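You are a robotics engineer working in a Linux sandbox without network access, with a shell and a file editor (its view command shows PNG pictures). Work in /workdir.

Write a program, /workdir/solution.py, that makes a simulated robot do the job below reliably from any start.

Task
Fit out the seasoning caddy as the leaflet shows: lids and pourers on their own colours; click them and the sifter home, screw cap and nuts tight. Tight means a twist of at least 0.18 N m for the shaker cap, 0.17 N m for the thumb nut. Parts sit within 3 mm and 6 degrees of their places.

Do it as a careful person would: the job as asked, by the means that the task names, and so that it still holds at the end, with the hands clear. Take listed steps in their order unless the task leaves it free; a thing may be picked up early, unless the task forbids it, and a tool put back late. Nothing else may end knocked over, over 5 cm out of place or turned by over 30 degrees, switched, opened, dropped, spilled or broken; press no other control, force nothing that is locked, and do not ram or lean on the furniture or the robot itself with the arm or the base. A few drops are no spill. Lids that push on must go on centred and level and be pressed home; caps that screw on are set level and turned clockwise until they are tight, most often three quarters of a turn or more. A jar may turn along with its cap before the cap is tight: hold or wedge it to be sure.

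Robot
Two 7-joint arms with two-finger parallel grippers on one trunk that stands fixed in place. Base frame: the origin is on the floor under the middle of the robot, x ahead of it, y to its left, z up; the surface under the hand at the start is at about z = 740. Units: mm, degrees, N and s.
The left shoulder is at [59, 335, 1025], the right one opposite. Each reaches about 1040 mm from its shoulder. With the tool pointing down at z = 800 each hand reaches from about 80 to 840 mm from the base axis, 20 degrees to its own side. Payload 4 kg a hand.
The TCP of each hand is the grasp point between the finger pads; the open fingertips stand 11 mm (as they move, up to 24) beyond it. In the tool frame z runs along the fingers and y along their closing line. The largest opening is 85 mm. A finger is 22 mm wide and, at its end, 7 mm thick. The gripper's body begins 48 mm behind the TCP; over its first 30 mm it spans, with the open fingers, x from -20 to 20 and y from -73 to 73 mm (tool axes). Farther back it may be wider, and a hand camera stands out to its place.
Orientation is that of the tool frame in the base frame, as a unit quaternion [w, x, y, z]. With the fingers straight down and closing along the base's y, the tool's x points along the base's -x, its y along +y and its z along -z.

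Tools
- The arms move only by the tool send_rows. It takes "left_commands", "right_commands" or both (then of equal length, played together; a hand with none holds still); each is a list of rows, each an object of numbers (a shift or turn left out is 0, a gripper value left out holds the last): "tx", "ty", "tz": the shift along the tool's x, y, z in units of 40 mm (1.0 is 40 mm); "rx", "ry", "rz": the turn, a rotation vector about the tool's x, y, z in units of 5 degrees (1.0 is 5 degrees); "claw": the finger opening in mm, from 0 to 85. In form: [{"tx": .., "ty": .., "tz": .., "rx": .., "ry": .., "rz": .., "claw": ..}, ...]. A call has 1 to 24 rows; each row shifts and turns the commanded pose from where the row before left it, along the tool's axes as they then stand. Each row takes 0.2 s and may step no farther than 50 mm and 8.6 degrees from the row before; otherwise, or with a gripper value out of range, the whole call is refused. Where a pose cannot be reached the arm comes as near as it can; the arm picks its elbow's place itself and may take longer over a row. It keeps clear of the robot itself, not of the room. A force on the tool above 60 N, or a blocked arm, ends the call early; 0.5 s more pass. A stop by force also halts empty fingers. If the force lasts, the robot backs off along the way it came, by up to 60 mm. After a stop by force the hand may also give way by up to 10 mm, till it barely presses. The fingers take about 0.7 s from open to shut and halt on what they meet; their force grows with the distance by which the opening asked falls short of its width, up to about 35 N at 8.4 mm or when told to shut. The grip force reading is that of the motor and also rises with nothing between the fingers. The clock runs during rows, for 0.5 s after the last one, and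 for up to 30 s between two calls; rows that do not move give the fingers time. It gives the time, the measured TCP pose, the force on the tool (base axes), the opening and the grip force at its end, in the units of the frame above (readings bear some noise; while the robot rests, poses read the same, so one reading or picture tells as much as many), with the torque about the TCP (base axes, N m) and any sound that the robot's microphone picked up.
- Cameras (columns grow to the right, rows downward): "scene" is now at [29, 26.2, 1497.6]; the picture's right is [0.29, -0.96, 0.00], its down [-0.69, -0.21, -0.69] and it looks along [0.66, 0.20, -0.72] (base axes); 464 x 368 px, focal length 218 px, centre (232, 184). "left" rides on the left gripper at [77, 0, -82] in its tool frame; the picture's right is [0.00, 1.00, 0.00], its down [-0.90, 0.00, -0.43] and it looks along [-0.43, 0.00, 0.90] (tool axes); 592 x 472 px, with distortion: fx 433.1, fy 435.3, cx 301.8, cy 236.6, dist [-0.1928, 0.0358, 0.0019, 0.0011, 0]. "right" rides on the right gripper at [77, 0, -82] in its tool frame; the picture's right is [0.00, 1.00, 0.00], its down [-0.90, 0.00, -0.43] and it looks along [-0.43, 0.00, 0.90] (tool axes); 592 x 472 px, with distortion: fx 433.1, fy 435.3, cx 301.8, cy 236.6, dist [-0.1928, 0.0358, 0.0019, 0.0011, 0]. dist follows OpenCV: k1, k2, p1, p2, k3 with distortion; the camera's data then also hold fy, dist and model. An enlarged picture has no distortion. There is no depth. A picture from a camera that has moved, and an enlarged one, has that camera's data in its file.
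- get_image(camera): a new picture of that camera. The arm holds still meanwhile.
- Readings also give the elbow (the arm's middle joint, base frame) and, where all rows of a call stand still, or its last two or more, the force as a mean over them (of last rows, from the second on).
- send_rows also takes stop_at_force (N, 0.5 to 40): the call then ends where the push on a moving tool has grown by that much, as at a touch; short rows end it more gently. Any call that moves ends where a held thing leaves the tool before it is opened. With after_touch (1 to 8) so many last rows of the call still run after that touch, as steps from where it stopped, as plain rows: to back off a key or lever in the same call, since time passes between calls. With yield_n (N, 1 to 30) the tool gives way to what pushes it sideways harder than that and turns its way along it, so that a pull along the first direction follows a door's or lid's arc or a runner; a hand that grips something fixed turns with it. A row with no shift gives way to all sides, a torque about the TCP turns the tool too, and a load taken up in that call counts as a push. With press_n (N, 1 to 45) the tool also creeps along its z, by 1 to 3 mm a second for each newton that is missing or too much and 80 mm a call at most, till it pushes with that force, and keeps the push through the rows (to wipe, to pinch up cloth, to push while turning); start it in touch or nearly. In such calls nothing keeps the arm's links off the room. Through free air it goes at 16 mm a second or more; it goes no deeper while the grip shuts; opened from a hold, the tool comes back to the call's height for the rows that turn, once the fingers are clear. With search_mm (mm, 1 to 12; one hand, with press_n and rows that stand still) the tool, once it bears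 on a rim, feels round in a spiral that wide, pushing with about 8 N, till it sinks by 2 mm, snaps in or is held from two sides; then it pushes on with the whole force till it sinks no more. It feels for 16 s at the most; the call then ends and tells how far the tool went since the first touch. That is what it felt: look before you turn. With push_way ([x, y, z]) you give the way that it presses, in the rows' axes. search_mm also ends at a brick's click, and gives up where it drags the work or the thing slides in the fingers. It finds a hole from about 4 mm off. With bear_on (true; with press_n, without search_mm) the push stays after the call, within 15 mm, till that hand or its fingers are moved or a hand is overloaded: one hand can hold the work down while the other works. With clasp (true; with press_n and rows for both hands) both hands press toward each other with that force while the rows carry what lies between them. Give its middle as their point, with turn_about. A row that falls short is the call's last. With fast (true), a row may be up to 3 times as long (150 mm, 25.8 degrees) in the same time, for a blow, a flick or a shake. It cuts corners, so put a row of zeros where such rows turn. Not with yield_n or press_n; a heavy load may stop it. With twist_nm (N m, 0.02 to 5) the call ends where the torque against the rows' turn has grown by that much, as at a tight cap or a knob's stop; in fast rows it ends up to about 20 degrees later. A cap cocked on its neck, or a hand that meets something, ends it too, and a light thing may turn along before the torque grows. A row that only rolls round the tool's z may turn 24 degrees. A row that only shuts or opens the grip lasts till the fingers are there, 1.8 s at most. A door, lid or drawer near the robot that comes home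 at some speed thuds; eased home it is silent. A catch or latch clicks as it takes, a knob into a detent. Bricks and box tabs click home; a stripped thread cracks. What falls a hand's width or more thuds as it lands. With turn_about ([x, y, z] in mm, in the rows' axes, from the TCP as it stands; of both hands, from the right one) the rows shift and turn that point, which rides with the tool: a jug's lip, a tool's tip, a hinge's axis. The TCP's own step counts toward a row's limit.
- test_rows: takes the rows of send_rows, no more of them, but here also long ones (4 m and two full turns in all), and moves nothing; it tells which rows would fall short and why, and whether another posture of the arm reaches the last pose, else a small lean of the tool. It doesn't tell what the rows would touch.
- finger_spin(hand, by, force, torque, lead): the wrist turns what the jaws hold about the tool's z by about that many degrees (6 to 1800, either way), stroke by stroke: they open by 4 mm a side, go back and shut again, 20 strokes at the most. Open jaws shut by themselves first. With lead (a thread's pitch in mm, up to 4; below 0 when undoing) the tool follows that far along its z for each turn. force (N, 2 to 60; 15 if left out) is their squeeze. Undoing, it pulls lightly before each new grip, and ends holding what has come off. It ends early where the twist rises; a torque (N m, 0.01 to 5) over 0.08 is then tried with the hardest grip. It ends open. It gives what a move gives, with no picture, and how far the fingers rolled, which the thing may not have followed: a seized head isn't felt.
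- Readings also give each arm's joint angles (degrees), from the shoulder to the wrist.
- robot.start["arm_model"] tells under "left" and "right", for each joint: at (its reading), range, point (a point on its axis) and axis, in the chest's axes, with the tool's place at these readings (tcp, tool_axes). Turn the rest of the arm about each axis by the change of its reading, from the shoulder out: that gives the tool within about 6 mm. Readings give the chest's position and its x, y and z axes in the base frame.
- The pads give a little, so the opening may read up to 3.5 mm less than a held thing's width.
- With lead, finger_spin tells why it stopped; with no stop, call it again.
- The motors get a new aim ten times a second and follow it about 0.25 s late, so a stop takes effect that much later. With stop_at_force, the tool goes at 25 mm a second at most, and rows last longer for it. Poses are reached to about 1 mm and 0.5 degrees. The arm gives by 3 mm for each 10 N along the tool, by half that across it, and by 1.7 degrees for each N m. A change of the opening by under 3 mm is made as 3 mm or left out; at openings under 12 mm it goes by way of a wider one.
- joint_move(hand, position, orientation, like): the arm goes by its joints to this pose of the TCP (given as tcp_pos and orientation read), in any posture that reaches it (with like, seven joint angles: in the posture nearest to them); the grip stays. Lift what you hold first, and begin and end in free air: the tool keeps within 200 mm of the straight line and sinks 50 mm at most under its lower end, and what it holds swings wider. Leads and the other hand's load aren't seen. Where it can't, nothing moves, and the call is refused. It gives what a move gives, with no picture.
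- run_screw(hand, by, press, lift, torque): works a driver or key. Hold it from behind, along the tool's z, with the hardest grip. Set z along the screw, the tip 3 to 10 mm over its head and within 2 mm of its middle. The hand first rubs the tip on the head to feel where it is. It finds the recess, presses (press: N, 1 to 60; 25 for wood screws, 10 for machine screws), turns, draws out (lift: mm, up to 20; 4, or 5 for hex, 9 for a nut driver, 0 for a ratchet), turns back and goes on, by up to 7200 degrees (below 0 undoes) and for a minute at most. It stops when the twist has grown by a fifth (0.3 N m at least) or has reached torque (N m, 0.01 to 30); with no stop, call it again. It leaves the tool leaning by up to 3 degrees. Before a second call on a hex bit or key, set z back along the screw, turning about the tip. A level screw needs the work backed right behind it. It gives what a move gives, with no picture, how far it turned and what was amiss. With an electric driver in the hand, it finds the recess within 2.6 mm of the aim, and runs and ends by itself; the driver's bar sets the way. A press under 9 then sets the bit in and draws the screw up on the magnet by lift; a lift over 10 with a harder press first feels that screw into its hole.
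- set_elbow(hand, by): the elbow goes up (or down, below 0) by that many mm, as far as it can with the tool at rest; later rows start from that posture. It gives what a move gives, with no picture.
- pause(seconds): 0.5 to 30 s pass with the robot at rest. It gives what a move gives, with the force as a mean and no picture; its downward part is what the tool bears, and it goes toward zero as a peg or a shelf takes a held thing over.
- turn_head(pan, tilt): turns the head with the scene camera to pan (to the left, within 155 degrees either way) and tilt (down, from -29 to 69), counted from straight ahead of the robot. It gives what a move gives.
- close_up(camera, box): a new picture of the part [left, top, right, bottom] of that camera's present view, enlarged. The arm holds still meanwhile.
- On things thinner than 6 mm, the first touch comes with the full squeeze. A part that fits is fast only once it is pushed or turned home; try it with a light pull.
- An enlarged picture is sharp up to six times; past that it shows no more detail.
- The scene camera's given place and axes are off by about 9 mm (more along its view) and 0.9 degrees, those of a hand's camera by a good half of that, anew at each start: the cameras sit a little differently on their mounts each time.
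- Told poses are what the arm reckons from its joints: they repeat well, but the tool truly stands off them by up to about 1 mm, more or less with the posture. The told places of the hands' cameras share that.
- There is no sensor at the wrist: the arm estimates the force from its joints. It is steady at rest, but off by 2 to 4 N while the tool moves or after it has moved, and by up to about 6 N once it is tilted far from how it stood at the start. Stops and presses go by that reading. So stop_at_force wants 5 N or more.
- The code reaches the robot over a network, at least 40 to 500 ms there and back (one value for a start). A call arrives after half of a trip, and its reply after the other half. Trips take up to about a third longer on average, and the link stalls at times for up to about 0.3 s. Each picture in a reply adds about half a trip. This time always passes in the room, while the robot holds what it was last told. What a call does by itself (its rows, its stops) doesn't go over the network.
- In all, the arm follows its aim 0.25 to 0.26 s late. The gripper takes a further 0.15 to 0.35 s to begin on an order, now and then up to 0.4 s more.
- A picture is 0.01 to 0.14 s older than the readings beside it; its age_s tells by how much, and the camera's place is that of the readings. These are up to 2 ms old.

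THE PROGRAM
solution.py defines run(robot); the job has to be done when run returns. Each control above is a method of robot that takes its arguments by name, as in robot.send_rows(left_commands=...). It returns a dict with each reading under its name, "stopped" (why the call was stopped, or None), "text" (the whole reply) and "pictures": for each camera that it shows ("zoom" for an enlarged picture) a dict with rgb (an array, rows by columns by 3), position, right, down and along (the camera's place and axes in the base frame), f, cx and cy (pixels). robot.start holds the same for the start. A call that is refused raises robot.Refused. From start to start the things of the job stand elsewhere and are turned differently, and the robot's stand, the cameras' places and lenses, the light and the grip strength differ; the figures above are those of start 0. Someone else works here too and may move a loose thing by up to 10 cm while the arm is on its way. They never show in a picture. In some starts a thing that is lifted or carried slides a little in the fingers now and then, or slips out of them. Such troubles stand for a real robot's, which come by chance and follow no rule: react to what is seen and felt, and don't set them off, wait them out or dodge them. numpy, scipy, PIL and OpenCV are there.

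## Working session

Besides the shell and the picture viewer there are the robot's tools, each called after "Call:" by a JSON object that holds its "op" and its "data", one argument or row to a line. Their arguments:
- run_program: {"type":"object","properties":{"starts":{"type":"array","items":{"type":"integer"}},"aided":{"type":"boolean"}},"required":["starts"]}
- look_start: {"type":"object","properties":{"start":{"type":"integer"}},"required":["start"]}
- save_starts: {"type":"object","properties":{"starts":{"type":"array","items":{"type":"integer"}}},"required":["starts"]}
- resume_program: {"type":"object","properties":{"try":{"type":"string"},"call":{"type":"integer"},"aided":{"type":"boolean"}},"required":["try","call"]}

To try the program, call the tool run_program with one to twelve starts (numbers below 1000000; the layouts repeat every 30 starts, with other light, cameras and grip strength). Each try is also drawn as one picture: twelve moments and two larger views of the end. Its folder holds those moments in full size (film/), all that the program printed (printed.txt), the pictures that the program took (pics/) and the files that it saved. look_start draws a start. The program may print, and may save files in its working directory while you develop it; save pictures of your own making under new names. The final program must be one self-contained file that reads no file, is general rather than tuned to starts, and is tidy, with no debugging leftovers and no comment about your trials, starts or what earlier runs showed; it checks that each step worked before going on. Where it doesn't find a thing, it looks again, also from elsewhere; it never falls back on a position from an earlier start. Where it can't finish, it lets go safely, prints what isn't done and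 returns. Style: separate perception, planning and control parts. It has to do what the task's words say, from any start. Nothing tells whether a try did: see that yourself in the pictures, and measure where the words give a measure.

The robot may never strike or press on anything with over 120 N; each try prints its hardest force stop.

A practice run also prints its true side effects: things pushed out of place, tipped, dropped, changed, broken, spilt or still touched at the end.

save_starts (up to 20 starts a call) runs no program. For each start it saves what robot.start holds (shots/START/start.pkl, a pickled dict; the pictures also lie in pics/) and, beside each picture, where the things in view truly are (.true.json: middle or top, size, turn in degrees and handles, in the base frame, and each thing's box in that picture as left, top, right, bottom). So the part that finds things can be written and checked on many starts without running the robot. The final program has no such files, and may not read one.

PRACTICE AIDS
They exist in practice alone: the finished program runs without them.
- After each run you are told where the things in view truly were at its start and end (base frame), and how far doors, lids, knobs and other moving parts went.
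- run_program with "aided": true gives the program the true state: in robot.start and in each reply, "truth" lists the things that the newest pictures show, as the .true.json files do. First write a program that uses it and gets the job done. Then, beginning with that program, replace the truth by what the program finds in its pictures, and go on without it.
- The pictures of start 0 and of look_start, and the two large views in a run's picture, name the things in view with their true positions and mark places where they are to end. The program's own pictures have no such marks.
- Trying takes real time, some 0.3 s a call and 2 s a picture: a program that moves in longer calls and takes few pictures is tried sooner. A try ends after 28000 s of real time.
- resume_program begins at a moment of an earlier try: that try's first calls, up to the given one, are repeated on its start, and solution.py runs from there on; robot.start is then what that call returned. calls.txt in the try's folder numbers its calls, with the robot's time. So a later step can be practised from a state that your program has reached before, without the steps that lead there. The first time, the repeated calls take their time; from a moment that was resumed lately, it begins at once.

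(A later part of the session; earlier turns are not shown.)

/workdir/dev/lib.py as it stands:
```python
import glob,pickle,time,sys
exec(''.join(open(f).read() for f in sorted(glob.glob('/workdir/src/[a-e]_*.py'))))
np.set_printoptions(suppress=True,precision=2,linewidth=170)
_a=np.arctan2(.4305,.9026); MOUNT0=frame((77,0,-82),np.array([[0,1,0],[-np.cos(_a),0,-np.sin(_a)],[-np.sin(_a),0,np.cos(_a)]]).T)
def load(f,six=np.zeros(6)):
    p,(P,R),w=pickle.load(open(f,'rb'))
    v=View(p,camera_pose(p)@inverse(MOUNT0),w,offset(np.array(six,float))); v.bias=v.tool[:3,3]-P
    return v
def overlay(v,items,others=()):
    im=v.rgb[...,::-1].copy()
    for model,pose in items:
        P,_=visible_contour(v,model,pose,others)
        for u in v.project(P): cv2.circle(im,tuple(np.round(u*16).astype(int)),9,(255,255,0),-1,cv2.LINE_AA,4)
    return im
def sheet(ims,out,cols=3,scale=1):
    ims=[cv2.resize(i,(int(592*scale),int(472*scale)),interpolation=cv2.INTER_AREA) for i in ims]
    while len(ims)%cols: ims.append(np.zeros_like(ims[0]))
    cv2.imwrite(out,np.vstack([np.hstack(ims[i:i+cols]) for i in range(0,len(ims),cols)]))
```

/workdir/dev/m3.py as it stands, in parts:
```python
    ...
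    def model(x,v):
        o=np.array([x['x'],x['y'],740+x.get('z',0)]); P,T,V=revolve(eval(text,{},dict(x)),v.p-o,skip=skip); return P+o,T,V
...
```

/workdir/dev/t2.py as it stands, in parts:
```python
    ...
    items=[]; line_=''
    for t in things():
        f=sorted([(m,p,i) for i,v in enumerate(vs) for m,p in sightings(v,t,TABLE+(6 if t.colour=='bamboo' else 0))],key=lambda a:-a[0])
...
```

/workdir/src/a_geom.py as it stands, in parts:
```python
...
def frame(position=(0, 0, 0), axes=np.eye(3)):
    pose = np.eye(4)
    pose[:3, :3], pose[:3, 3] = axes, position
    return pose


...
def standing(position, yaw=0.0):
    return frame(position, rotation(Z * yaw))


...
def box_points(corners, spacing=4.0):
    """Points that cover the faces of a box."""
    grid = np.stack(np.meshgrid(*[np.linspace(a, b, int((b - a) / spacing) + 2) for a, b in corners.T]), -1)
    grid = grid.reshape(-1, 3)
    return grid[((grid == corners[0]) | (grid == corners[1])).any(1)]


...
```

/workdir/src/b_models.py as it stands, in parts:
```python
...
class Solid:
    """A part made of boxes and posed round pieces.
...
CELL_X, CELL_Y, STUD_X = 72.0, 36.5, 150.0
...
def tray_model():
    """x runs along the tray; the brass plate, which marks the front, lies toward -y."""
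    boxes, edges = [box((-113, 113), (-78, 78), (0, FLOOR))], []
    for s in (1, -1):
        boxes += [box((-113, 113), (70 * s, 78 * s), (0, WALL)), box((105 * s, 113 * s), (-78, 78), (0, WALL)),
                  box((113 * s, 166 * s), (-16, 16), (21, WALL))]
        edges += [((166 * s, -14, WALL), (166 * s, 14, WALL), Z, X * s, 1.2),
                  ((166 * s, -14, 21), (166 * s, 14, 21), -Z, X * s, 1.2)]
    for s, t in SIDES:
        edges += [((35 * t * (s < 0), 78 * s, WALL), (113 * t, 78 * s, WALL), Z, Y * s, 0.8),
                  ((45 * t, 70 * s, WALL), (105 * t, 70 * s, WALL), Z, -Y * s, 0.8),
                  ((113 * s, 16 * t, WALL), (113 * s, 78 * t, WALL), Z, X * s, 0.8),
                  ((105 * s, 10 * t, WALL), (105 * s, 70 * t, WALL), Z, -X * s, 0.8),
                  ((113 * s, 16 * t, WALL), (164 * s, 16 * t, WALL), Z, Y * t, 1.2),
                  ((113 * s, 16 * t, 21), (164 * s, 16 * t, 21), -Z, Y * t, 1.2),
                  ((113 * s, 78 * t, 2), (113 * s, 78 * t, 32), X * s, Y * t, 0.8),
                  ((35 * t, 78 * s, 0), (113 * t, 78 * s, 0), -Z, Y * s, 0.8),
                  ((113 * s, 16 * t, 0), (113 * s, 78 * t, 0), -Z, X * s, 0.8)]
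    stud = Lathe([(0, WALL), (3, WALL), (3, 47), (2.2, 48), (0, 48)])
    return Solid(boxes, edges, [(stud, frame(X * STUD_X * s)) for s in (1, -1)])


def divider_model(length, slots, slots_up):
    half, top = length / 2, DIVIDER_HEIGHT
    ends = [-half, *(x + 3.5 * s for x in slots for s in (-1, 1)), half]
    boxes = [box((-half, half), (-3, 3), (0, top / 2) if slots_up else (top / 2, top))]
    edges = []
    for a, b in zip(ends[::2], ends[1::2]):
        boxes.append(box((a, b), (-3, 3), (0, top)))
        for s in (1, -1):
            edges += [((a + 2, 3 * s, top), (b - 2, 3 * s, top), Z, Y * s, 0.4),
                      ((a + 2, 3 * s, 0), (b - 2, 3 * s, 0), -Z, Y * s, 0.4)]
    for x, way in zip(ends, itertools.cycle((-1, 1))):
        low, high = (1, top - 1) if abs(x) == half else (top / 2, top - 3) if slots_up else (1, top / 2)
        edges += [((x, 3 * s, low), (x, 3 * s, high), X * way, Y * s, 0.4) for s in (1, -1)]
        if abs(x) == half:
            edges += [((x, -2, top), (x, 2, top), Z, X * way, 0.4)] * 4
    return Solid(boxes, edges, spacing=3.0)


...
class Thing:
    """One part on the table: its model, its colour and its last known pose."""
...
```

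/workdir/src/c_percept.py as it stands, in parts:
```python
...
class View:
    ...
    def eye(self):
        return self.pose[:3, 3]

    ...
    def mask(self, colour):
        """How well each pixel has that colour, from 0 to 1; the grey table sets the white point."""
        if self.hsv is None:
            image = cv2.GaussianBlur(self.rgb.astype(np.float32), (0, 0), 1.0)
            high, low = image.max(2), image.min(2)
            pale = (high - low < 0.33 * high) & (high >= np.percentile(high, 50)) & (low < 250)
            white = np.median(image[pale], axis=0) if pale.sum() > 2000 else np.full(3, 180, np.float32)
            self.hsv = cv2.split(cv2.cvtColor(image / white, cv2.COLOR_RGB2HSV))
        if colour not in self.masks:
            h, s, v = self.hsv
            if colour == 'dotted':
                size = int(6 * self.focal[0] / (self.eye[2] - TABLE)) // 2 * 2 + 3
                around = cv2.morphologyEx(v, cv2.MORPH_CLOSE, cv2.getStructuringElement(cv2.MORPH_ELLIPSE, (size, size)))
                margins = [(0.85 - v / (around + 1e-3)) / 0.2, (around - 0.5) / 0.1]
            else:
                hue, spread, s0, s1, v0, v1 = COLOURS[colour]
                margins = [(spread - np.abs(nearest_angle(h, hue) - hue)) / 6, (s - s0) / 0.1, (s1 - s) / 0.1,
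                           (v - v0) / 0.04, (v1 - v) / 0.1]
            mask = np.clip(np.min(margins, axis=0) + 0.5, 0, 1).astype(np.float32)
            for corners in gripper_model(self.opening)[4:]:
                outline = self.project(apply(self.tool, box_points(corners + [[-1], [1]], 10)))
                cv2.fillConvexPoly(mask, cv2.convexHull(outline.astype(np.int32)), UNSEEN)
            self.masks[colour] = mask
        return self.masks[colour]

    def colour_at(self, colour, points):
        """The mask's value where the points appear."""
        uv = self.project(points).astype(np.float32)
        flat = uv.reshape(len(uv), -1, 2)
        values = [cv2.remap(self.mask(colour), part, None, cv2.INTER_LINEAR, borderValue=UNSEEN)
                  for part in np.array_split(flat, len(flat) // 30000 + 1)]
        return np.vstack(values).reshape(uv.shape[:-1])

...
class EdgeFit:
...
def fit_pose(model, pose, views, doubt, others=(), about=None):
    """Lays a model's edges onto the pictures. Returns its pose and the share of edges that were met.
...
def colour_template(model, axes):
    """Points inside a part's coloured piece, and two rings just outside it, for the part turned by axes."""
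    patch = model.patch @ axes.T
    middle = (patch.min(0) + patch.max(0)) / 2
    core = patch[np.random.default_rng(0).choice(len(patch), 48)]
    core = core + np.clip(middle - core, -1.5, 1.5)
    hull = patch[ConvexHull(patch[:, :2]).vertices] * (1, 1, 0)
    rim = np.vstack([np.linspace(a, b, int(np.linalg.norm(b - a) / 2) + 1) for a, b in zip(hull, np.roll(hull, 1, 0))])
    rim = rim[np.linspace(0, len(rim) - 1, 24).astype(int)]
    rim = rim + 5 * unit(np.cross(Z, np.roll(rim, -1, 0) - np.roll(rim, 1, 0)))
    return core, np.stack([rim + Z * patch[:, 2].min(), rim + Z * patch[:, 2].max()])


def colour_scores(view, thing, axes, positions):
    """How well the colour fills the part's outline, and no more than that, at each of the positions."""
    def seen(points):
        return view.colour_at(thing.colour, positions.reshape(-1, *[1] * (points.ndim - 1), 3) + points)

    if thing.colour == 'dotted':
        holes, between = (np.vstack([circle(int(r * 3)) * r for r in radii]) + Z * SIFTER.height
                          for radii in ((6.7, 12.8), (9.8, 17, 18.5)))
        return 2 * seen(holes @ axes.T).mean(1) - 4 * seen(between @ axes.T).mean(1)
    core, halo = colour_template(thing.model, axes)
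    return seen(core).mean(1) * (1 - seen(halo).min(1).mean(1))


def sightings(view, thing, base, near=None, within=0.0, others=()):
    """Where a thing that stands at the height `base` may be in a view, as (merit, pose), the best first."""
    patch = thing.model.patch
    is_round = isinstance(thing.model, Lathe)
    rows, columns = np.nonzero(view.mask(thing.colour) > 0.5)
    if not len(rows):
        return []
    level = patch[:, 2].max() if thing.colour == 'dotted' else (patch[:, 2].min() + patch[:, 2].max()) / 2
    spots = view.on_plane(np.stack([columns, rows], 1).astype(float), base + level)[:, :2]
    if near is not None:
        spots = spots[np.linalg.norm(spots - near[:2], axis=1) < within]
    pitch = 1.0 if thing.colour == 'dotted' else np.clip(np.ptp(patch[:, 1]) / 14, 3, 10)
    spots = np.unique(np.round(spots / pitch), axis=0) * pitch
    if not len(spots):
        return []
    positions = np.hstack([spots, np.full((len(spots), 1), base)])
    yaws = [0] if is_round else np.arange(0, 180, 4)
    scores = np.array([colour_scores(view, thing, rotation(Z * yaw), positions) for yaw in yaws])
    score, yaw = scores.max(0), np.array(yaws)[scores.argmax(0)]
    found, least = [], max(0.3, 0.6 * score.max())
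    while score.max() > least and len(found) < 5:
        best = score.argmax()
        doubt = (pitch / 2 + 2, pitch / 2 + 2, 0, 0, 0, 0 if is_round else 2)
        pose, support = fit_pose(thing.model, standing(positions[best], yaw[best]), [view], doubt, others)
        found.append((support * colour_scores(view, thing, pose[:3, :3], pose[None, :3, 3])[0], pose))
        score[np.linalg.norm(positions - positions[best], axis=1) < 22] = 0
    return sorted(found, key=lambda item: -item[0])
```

```bash
cd /workdir; sed -i 's/unit(np.cross(Z, np.roll(rim, -1, 0) - np.roll(rim, 1, 0)))/unit(np.cross(np.roll(rim, -1, 0) - np.roll(rim, 1, 0), Z))/' src/c_percept.py
(python3 dev/t2.py 1 2 3 4 & python3 dev/t2.py 7 8 9 11; wait) 2>&1
```

```text
1 18  | tray 0.66 0.20 | handle 0.31 0.10 | long 0.26 0.23 | short 0.32 0.27 0.22 | blue pot 0.53 0.25 | pink pot 0.71 0.35 | yellow pot 0.64 0.16 | blue lid 0.65 0.32 | pink lid 0.52 0.29 | yellow lid 0.62 0.38 | black cruet 0.49 0.14 | green cruet 0.55 0.11 | black pourer 0.62 0.30 | green pourer 0.62 0.35 | shaker 0.49 0.21 | cap 0.73 0.48 | sifter 0.88 -0.04 | nut 0.74 0.72 0.23
2 16  | tray 0.55 0.13 | handle 0.21 0.10 | long 0.22 0.19 | short 0.21 0.20 0.19 | blue pot 0.46 0.29 | pink pot 0.60 0.31 | yellow pot 0.40 0.23 | blue lid 0.64 0.29 | pink lid 0.47 0.27 | yellow lid 0.61 0.34 | black cruet 0.43 0.12 | green cruet 0.47 | black pourer 0.51 0.27 | green pourer 0.54 0.24 | shaker 0.46 0.16 | cap 0.64 0.43 | sifter 0.77 | nut 0.62 0.62 0.26
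3 17  | tray 0.55 0.17 | handle 0.29 0.12 | long 0.44 0.30 | short 0.45 0.42 0.37 | blue pot 0.48 0.22 | pink pot 0.64 0.32 | yellow pot 0.66 0.15 | blue lid 0.62 0.32 | pink lid 0.50 0.28 | yellow lid 0.60 0.39 | black cruet 0.42 0.13 | green cruet 0.50 0.15 | black pourer 0.54 0.30 | green pourer 0.63 0.25 | shaker 0.45 0.19 | cap 0.69 0.46 | sifter 0.81 -0.18 | nut 0.71 0.66 0.24
4 16  | tray 0.63 0.13 | handle 0.29 0.10 | long 0.42 0.29 | short 0.45 0.42 0.31 | blue pot 0.53 0.25 | pink pot 0.69 0.39 | yellow pot 0.66 0.14 | blue lid 0.63 0.29 | pink lid 0.51 0.25 | yellow lid 0.59 0.37 | black cruet 0.47 0.15 | green cruet 0.55 0.12 | black pourer 0.61 0.34 | green pourer 0.60 0.33 | shaker 0.53 0.17 | cap 0.67 0.49 | sifter 0.79 0.00 | nut 0.75 0.68 0.25
7 18  | tray 0.56 0.21 | handle 0.26 0.13 | long 0.33 0.28 | short 0.44 0.37 0.30 | blue pot 0.45 0.33 | pink pot 0.71 0.40 | yellow pot 0.68 0.17 | blue lid 0.72 0.38 | pink lid 0.56 0.33 | yellow lid 0.69 0.41 | black cruet 0.53 0.15 | green cruet 0.57 0.11 | black pourer 0.61 0.26 | green pourer 0.64 0.24 | shaker 0.55 0.21 | cap 0.64 0.51 | sifter 0.86 | nut 0.71 0.69 0.28
8 17  | tray 0.61 0.16 | handle 0.31 0.15 | long 0.28 0.22 | short 0.22 0.21 0.20 | blue pot 0.55 0.23 | pink pot 0.67 0.33 | yellow pot 0.71 0.18 | blue lid 0.67 0.35 | pink lid 0.55 0.27 | yellow lid 0.66 0.35 | black cruet 0.56 0.18 | green cruet 0.56 0.15 | black pourer 0.62 0.29 | green pourer 0.59 0.28 | shaker 0.56 0.15 | cap 0.70 0.48 | sifter 0.85 0.00 | nut 0.79 0.76 0.22
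9 19  | tray 0.63 0.13 | handle 0.30 0.12 | long 0.22 0.20 | short 0.36 0.28 0.21 | blue pot 0.55 0.18 | pink pot 0.64 0.36 | yellow pot 0.69 0.17 | blue lid 0.59 0.31 | pink lid 0.56 0.28 | yellow lid 0.59 0.36 | black cruet 0.48 0.21 | green cruet 0.55 0.13 | black pourer 0.55 0.31 | green pourer 0.63 0.25 | shaker 0.53 0.21 | cap 0.76 0.42 | sifter 0.79 -0.14 | nut 0.74 0.73 0.38
11 16  | tray 0.57 0.13 | handle 0.25 0.14 | long 0.21 0.20 | short 0.25 0.23 0.19 | blue pot 0.49 0.26 | pink pot 0.68 0.35 | yellow pot 0.64 0.16 | blue lid 0.65 0.40 | pink lid 0.54 0.30 | yellow lid 0.63 0.38 | black cruet 0.43 0.25 | green cruet 0.46 0.17 | black pourer 0.65 0.33 | green pourer 0.61 0.32 | shaker 0.55 0.15 | cap 0.65 0.48 | sifter 0.86 | nut 0.69 0.62 0.35
```

View /workdir/tmp/s4.png

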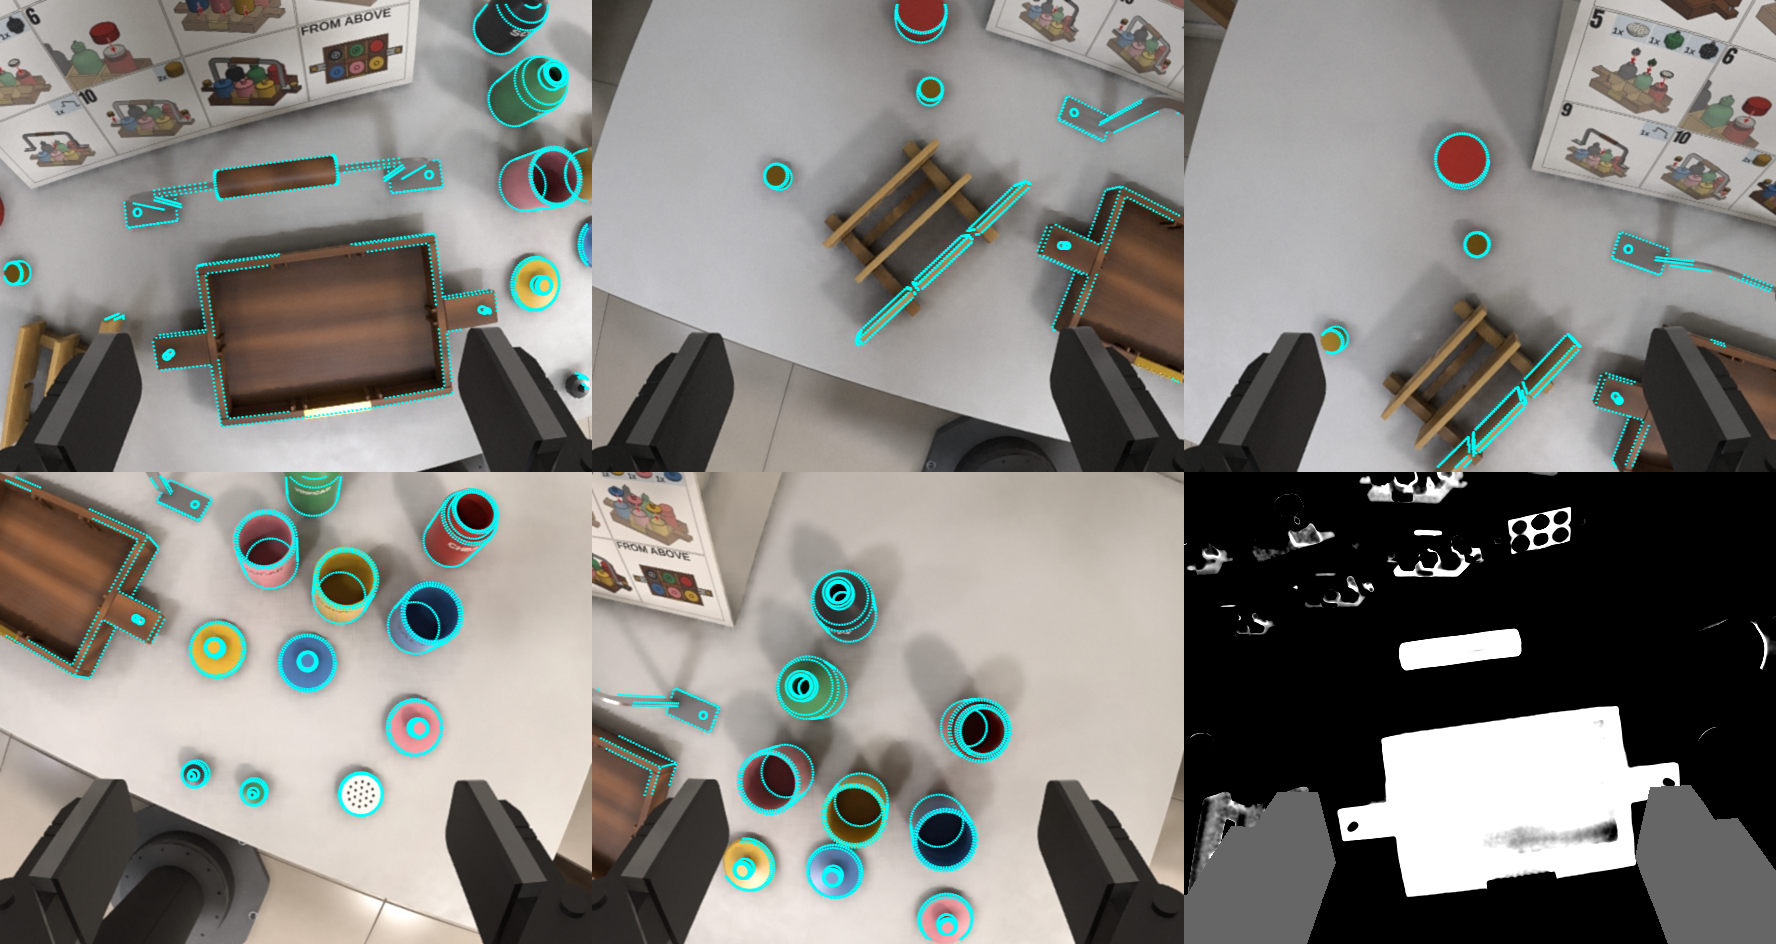

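```bash
cd /workdir; python3 - <<'E'
s=open('src/c_percept.py').read()
s=s.replace('''    return seen(core).mean(1) * (1 - seen(halo).min(1).mean(1))
''','''    score = seen(core).mean(1) * (1 - seen(halo).min(1).mean(1))
    if isinstance(thing.model, Solid):
        patch = thing.model.patch
        end = patch[patch[:, 0] > patch[:, 0].max() - 2]
        for side in (1, -1):
            tips = np.array([(side * end[:, 0].max(), 0, z) for z in (end[:, 2].min() + 2, end[:, 2].max() - 2)])
            within, beyond = (seen((tips + X * side * step) @ axes.T) for step in (-7, 7))
            score = score * (0.5 + 0.5 * within.mean(1) * (1 - beyond.min(1)))
    return score
''').replace("max(0.3, 0.6 * score.max())","max(0.15, 0.5 * score.max())")
open('src/c_percept.py','w').write(s)
E
sed -i 's/for t in things():/for t in things()[:int(os.environ.get("N",99))]:/; 1a import os' dev/t2.py
(N=4 python3 dev/t2.py 1 2 3 4 5 6 & N=4 python3 dev/t2.py 7 8 9 10 11 12; wait) 2>&1
python3 - <<'E'
import cv2,numpy as np
ims=[cv2.imread(f'/workdir/tmp/s{s}.png')[40:400,592+120:592+520] for s in range(1,13)]
cv2.imwrite('/workdir/tmp/a.png',np.vstack([np.hstack(ims[i:i+4]) for i in range(0,12,4)]))
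E
```

```text
1 13  | tray 0.41 0.07 | handle 0.31 0.07 | long 0.20 0.11 | short 0.30 0.14 0.12
2 12  | tray 0.32 0.08 | handle 0.21 0.07 | long 0.20 0.08 | short 0.17 0.12 0.09
3 12  | tray 0.23 0.11 | handle 0.29 0.08 | long 0.31 0.14 | short 0.15 0.14 0.13
4 12  | tray 0.57 0.10 | handle 0.29 0.06 | long 0.25 0.14 | short 0.15 0.12 0.12
5 13  | tray 0.34 0.11 | handle 0.29 0.08 | long 0.20 0.07 | short 0.25 0.18 0.11
6 14  | tray 0.38 0.11 | handle 0.34 0.11 | long 0.24 0.11 | short 0.13 0.10 0.09
7 13  | tray 0.38 0.10 | handle 0.26 0.07 | long 0.30 0.10 | short 0.14 0.09 0.09
8 13  | tray 0.24 0.08 | handle 0.31 0.10 | long 0.21 0.12 | short 0.18 0.16 0.13
9 13  | tray 0.41 0.09 | handle 0.30 0.07 | long 0.22 0.10 | short 0.36 0.24 0.14
10 12  | tray 0.40 0.07 | handle 0.24 0.08 | long 0.20 0.08 | short 0.14 0.11 0.11
11 13  | tray 0.25 0.10 | handle 0.25 0.10 | long 0.20 0.10 | short 0.15 0.13 0.12
12 13  | tray 0.60 0.11 | handle 0.33 0.10 | long 0.28 0.14 | short 0.20 0.19 0.18
```

View /workdir/tmp/a.png

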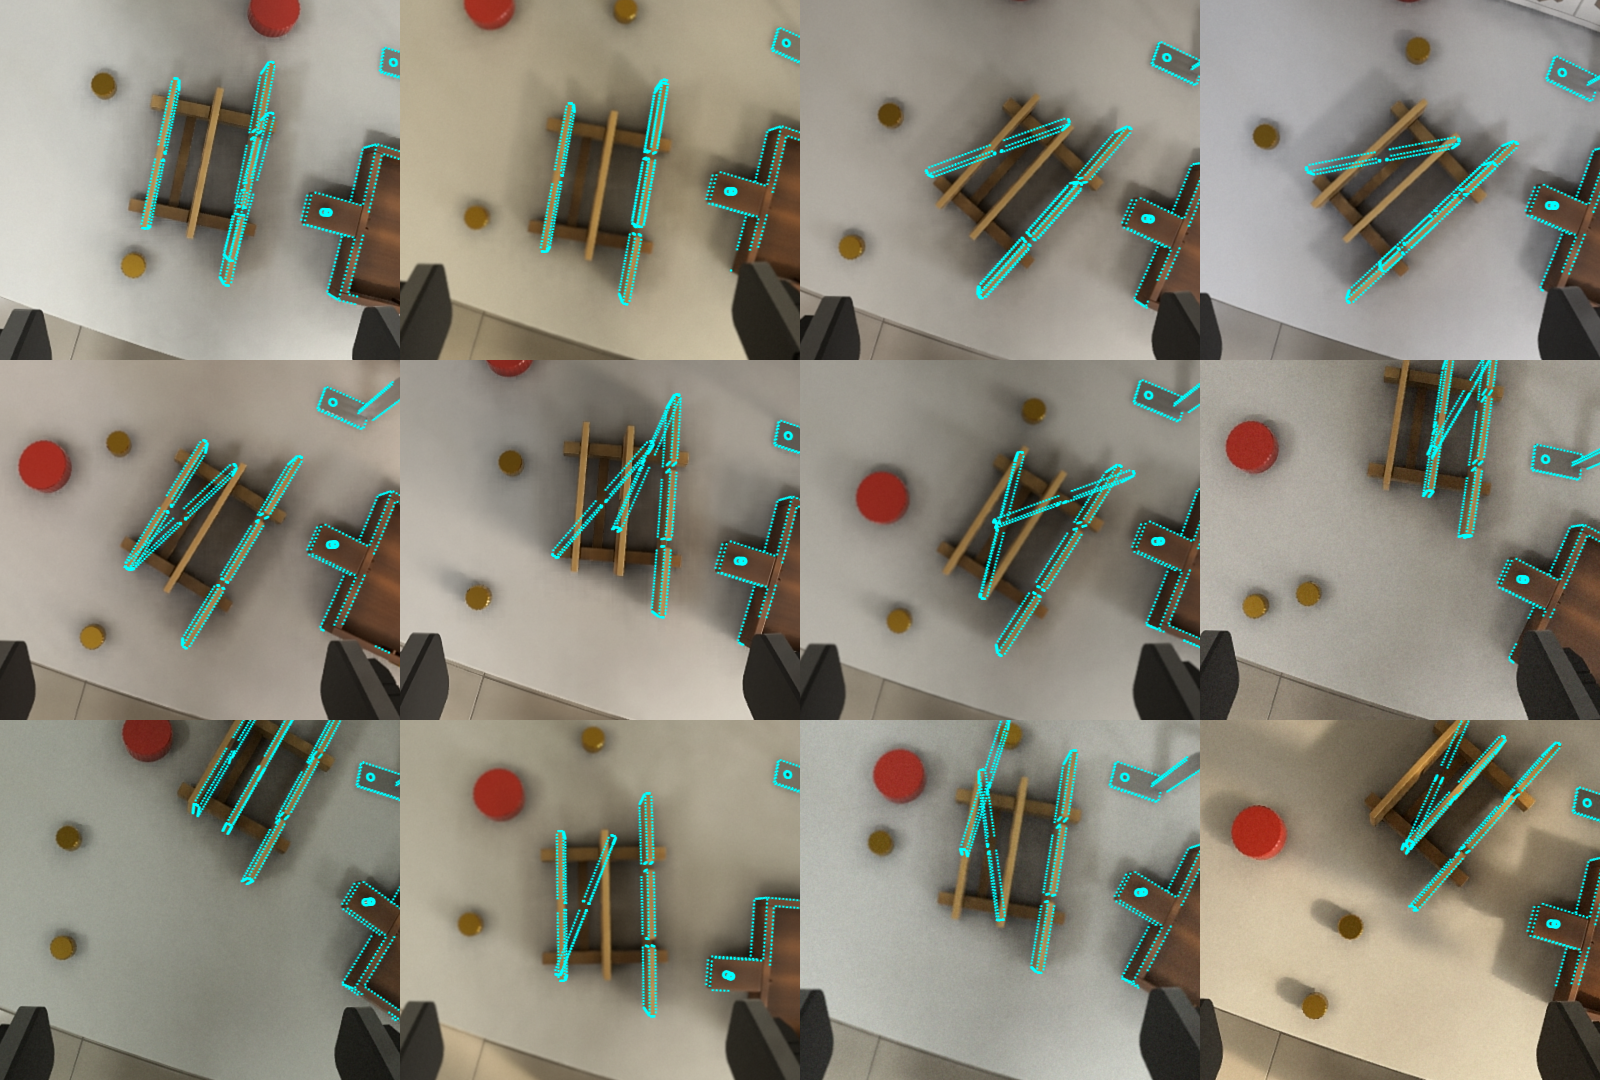

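```bash
cd /workdir; python3 - <<'E'
s=open('src/c_percept.py').read()
s=s.replace('''            mask = np.clip(np.min(margins''','''            if colour == 'bamboo':
                chroma = np.where(margins[0] > -0.5, s * v, 0)
                size = int(14 * self.focal[0] / (self.eye[2] - TABLE))
                margins.append((chroma / (cv2.dilate(chroma, np.ones((size, size))) + 1e-3) - 0.7) / 0.4)
                margins.append((chroma - 0.22) / 0.1)
            mask = np.clip(np.min(margins''')
s=s.replace("for z in (end[:, 2].min() + 2, end[:, 2].max() - 2)]","for z in (end[:, 2].min(), end[:, 2].max())]")
open('src/c_percept.py','w').write(s)
s=open('src/b_models.py').read()
s=s.replace("return Solid(boxes, edges, spacing=3.0)","return Solid(boxes, edges, patch=box_points(box((-half, half), (-3, 3), (top - 1, top))), spacing=3.0)")
s=s.replace("return Solid(boxes, edges, [(stud, frame(X * STUD_X * s)) for s in (1, -1)])","return Solid(boxes, edges, [(stud, frame(X * STUD_X * s)) for s in (1, -1)])")
open('src/b_models.py','w').write(s)
E
(N=4 python3 dev/t2.py 1 2 3 4 5 6 & N=4 python3 dev/t2.py 7 8 9 10 11 12; wait) 2>&1
python3 - <<'E'
import cv2,numpy as np
ims=[cv2.imread(f'/workdir/tmp/s{s}.png')[0:360,592+120:592+520] for s in range(1,13)]
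cv2.imwrite('/workdir/tmp/a.png',cv2.resize(np.vstack([np.hstack(ims[i:i+4]) for i in range(0,12,4)]),None,fx=.75,fy=.75,interpolation=cv2.INTER_AREA))
E
```

```text
1 11  | tray 0.41 0.08 | handle 0.31 0.08 | long 0.16 0.14 | short 0.16 0.09 0.07
2 10  | tray 0.32 0.08 | handle 0.21 0.07 | long 0.14 0.06 | short 0.17 0.08 0.06
3 9  | tray 0.23 0.11 | handle 0.29 0.08 | long 0.15 0.13 | short 0.20 0.10 0.08
4 10  | tray 0.57 0.10 | handle 0.29 0.06 | long 0.13 0.10 | short 0.08 0.07 0.07
5 10  | tray 0.34 0.11 | handle 0.29 0.08 | long 0.15 0.10 | short 0.24 0.06 0.06
6 10  | tray 0.38 0.07 | handle 0.34 0.11 | long 0.17 0.11 | short 0.08 0.08 0.07
7 11  | tray 0.37 0.10 | handle 0.26 0.07 | long 0.13 0.12 | short 0.17 0.10 0.07
8 10  | tray 0.24 0.08 | handle 0.31 0.10 | long 0.17 0.15 | short 0.26 0.11 0.09
9 11  | tray 0.44 0.10 | handle 0.30 0.07 | long 0.19 0.07 | short 0.19 0.19 0.12
10 10  | tray 0.45 0.07 | handle 0.24 0.08 | long 0.15 0.05 | short 0.18 0.05 0.05
11 10  | tray 0.24 0.10 | handle 0.25 0.10 | long 0.16 0.10 | short 0.19 0.10 0.10
12 10  | tray 0.58 0.11 | handle 0.33 0.07 | long 0.18 0.08 | short 0.21 0.20 0.13
```

View /workdir/tmp/a.png

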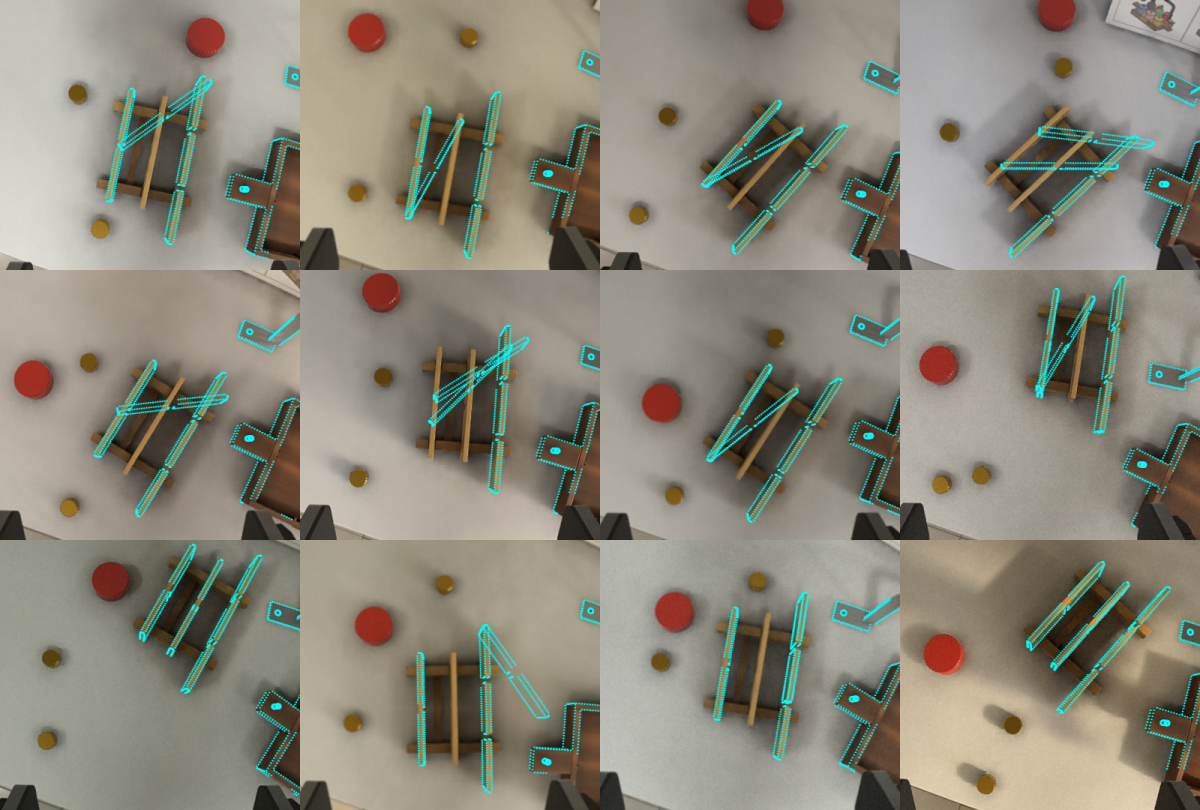

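```bash
cd /workdir; cat > dev/t3.py <<'E'
exec(open('/workdir/dev/lib.py').read())
cal=pickle.load(open('tmp/cal.pkl','rb')); ims=[]
for s in (1,4,6,12):
    v=load(f'runs/007_start{s}/sL1.pkl',cal[s][0]); m=v.mask('bamboo'); h,sa,va=v.hsv
    g=lambda a:cv2.cvtColor((np.clip(a,0,1)*255).astype(np.uint8),cv2.COLOR_GRAY2BGR)
    ims.append(np.hstack([x[0:330,200:500] for x in (v.rgb[...,::-1],g(m),g(sa*va*1.5),g((h-20)/30),g(sa))]))
cv2.imwrite('tmp/a.png',np.vstack(ims))
E
python3 dev/t3.py
```

```text
(no output)
```

View /workdir/tmp/a.png

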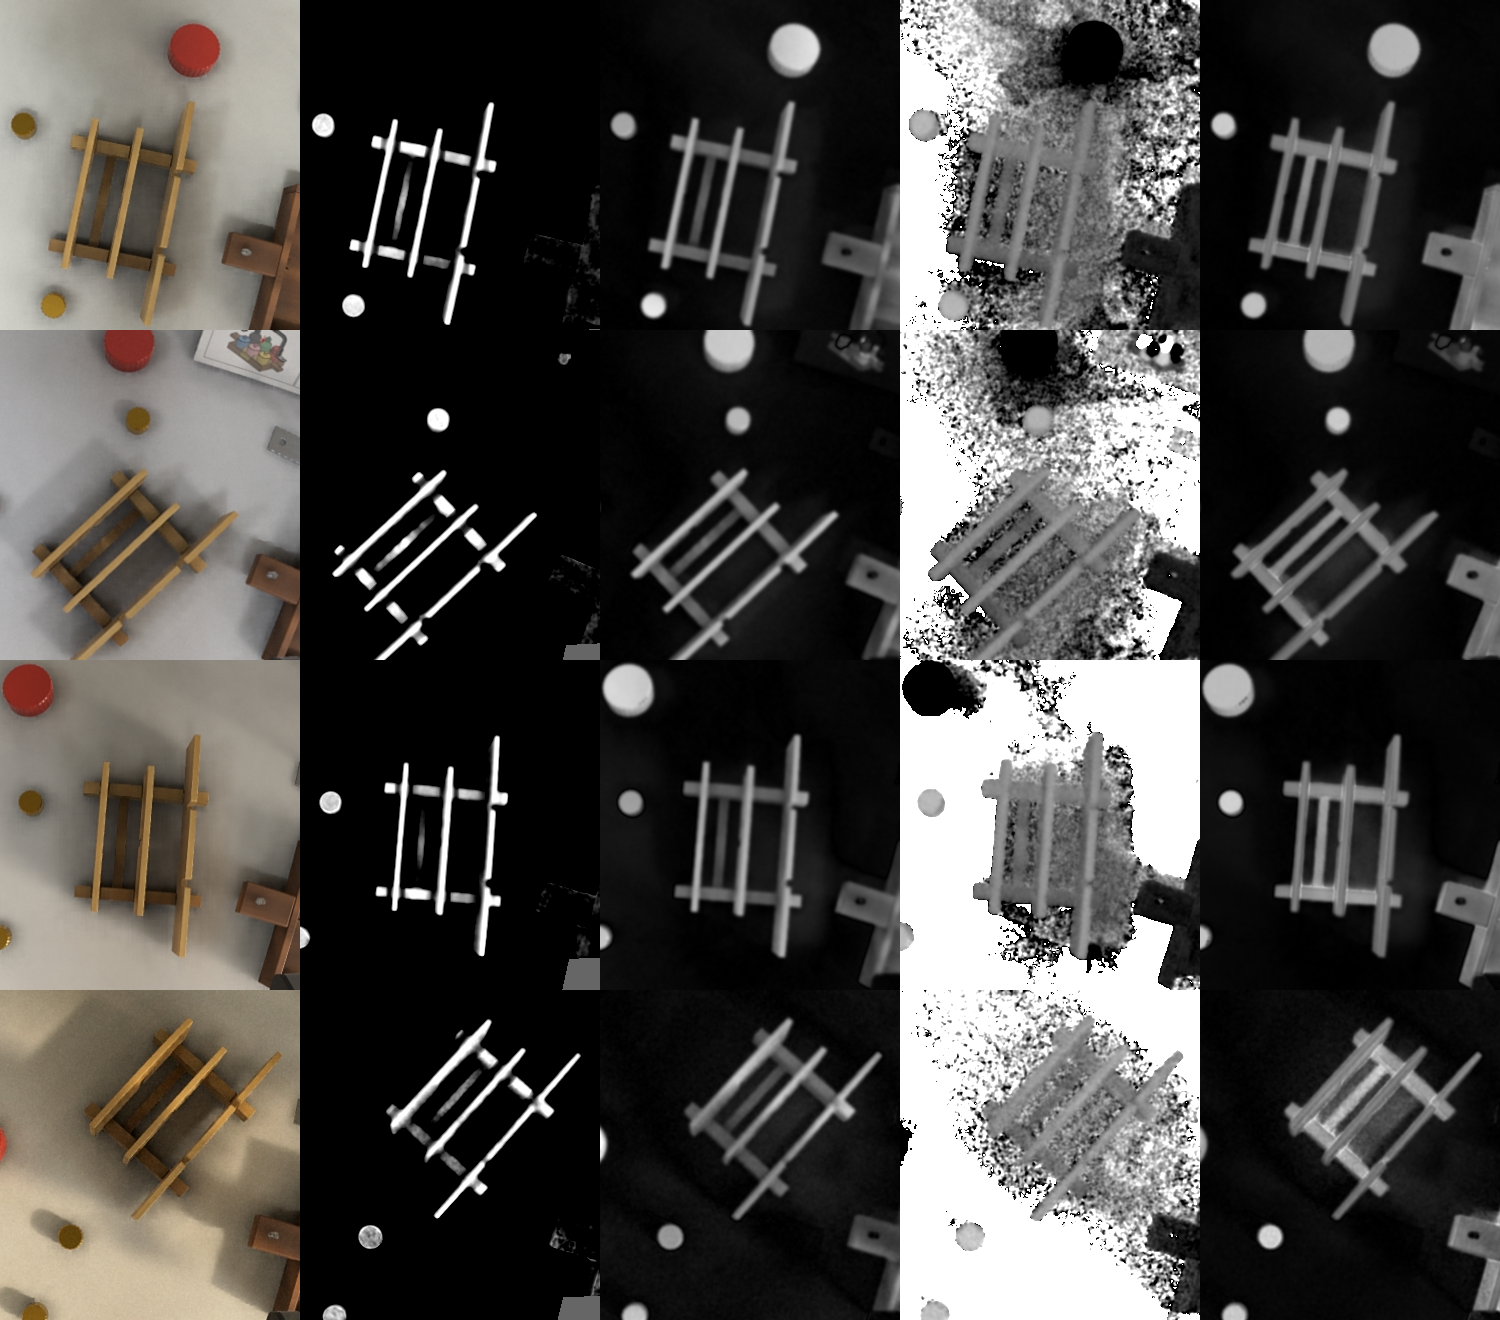

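```bash
cd /workdir; python3 - <<'E'
s=open('src/c_percept.py').read()
s=s.replace('''    middle = (patch.min(0) + patch.max(0)) / 2
    core = patch[np.random.default_rng(0).choice(len(patch), 48)]
    core = core + np.clip(middle - core, -1.5, 1.5)
''','''    core = model.patch[np.random.default_rng(0).choice(len(patch), 48)]
    middle = (model.patch.min(0) + model.patch.max(0)) / 2
    core = (core + np.clip(middle - core, -2, 2)) @ axes.T
''').replace("yaws = [0] if is_round else np.arange(0, 180, 4)","yaws = [0] if is_round else np.arange(0, 180, 3)")
open('src/c_percept.py','w').write(s)
E
(N=4 python3 dev/t2.py 1 2 3 4 5 6 & N=4 python3 dev/t2.py 7 8 9 10 11 12; wait) 2>&1
cat > dev/t3.py <<'E'
exec(open('/workdir/dev/lib.py').read())
cal=pickle.load(open('tmp/cal.pkl','rb')); s=6
v=load(f'runs/007_start{s}/sL1.pkl',cal[s][0]); t=Thing('s',SHORT_DIVIDER,'bamboo')
for x in pickle.load(open(f'runs/007_start{s}/truth.pkl','rb'))[:8]:
    if x['name']=='short divider':
        p=standing([*x['centre'][:2],746],x['yaw']); q,sup=fit_pose(t.model,p,[v],(3,3,0,0,0,2)); print(p[:3,3],q[:3,3],sup,colour_scores(v,t,q[:3,:3],q[None,:3,3]))
        core,halo=colour_template(t.model,q[:3,:3]); print(v.colour_at('bamboo',(core+q[:3,3])[None]),v.colour_at('bamboo',(halo+q[:3,3])[None]))
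E
python3 dev/t3.py
```

```text
1 13  | tray 0.41 0.08 | handle 0.31 0.08 | long 0.21 0.17 | short 0.30 0.21 0.13
2 11  | tray 0.32 0.09 | handle 0.21 0.07 | long 0.19 0.15 | short 0.23 0.21 0.09
3 12  | tray 0.23 0.08 | handle 0.29 0.08 | long 0.23 0.17 | short 0.30 0.28 0.12
4 11  | tray 0.58 0.09 | handle 0.29 0.07 | long 0.20 0.14 | short 0.35 0.29 0.16
5 12  | tray 0.34 0.10 | handle 0.29 0.07 | long 0.23 0.17 | short 0.37 0.36 0.21
6 12  | tray 0.38 0.09 | handle 0.34 0.06 | long 0.23 0.13 | short 0.39 0.38 0.16
7 12  | tray 0.37 0.10 | handle 0.26 0.07 | long 0.20 0.17 | short 0.27 0.27 0.10
8 12  | tray 0.24 0.08 | handle 0.31 0.08 | long 0.23 0.19 | short 0.36 0.29 0.19
9 13  | tray 0.44 0.10 | handle 0.26 0.07 | long 0.26 0.15 | short 0.30 0.27 0.13
10 12  | tray 0.45 0.12 | handle 0.24 0.08 | long 0.20 0.10 | short 0.23 0.21 0.14
11 13  | tray 0.24 0.09 | handle 0.25 0.08 | long 0.21 0.13 | short 0.26 0.18 0.13
12 12  | tray 0.58 0.12 | handle 0.33 0.07 | long 0.28 0.14 | short 0.44 0.35 0.19
[620. 483. 746.] [619.89 481.67 746.  ] 0.8666233691674698 [0.24]
[[1.   1.   1.   1.   0.97 1.   1.   1.   1.   1.   1.   1.   1.   1.   1.   1.   1.   1.   1.   1.   1.   1.   0.97 0.97 1.   1.   1.   1.   1.   1.   1.   1.   1.
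  1.   1.   1.   1.   0.99 1.   1.   1.   1.   0.97 1.   0.97 0.97 1.   1.  ]] [[[0.   0.86 0.8  0.76 0.83 0.81 0.78 0.87 0.8  0.98 0.74 0.97 0.95 0.93 0.95 0.96 0.91 0.94 0.95 0.94 0.97 0.96 0.   0.  ]
  [0.   0.83 0.78 0.73 0.79 0.75 0.73 0.82 0.74 0.95 0.69 0.94 0.97 0.94 0.96 0.97 0.93 0.95 0.96 0.95 0.98 0.97 0.   0.  ]]]
[610. 523. 746.] [610.17 522.31 746.  ] 0.9311762931368609 [0.31]
[[1.   1.   1.   1.   0.99 1.   0.99 0.99 0.97 1.   1.   0.98 1.   1.   0.98 1.   1.   1.   1.   1.   1.   0.96 1.   0.89 1.   0.98 1.   1.   0.98 1.   1.   0.97 0.96
  1.   1.   1.   0.99 0.99 1.   1.   1.   1.   0.89 1.   0.89 1.   1.   1.  ]] [[[0.   0.77 0.77 0.66 0.75 0.65 0.71 0.69 0.8  0.89 0.77 0.94 0.9  0.72 0.88 0.75 0.76 0.82 0.86 0.8  0.8  0.9  0.   0.  ]
  [0.   0.77 0.77 0.66 0.75 0.66 0.72 0.69 0.81 0.9  0.77 0.91 0.89 0.71 0.87 0.74 0.75 0.81 0.85 0.79 0.8  0.9  0.   0.  ]]]
```

```bash
cd /workdir; sed -i 's/zip(hull, np.roll(hull, 1, 0))/zip(hull, np.roll(hull, -1, 0))/' src/c_percept.py
(N=4 python3 dev/t2.py 1 2 3 4 5 6 & N=4 python3 dev/t2.py 7 8 9 10 11 12; wait) 2>&1
```

```text
1 13  | tray 0.49 0.12 | handle 0.67 0.12 | long 0.73 0.31 | short 0.86 0.73 0.42
2 11  | tray 0.40 0.07 | handle 0.47 0.07 | long 0.62 0.29 | short 0.76 0.63 0.26
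3 11  | tray 0.31 0.12 | handle 0.65 0.08 | long 0.64 0.26 | short 0.77 0.76 0.29
4 12  | tray 0.70 0.08 | handle 0.64 0.11 | long 0.63 0.27 | short 0.88 0.79 0.30
5 11  | tray 0.41 0.13 | handle 0.64 0.11 | long 0.71 0.30 | short 0.89 0.84 0.49
6 12  | tray 0.46 0.14 | handle 0.74 0.11 | long 0.71 0.28 | short 0.89 0.88 0.48
7 12  | tray 0.43 0.10 | handle 0.59 0.09 | long 0.58 0.26 | short 0.74 0.69 0.25
8 12  | tray 0.29 0.11 | handle 0.68 0.10 | long 0.76 0.34 | short 0.83 0.79 0.47
9 13  | tray 0.52 0.13 | handle 0.65 0.11 | long 0.68 0.30 | short 0.75 0.75 0.37
10 11  | tray 0.54 0.14 | handle 0.53 0.08 | long 0.68 0.24 | short 0.63 0.62 0.35
11 12  | tray 0.33 0.16 | handle 0.55 0.09 | long 0.64 0.10 | short 0.82 0.66 0.32
12 12  | tray 0.73 0.14 | handle 0.72 0.12 | long 0.73 0.22 | short 0.89 0.82 0.36
```

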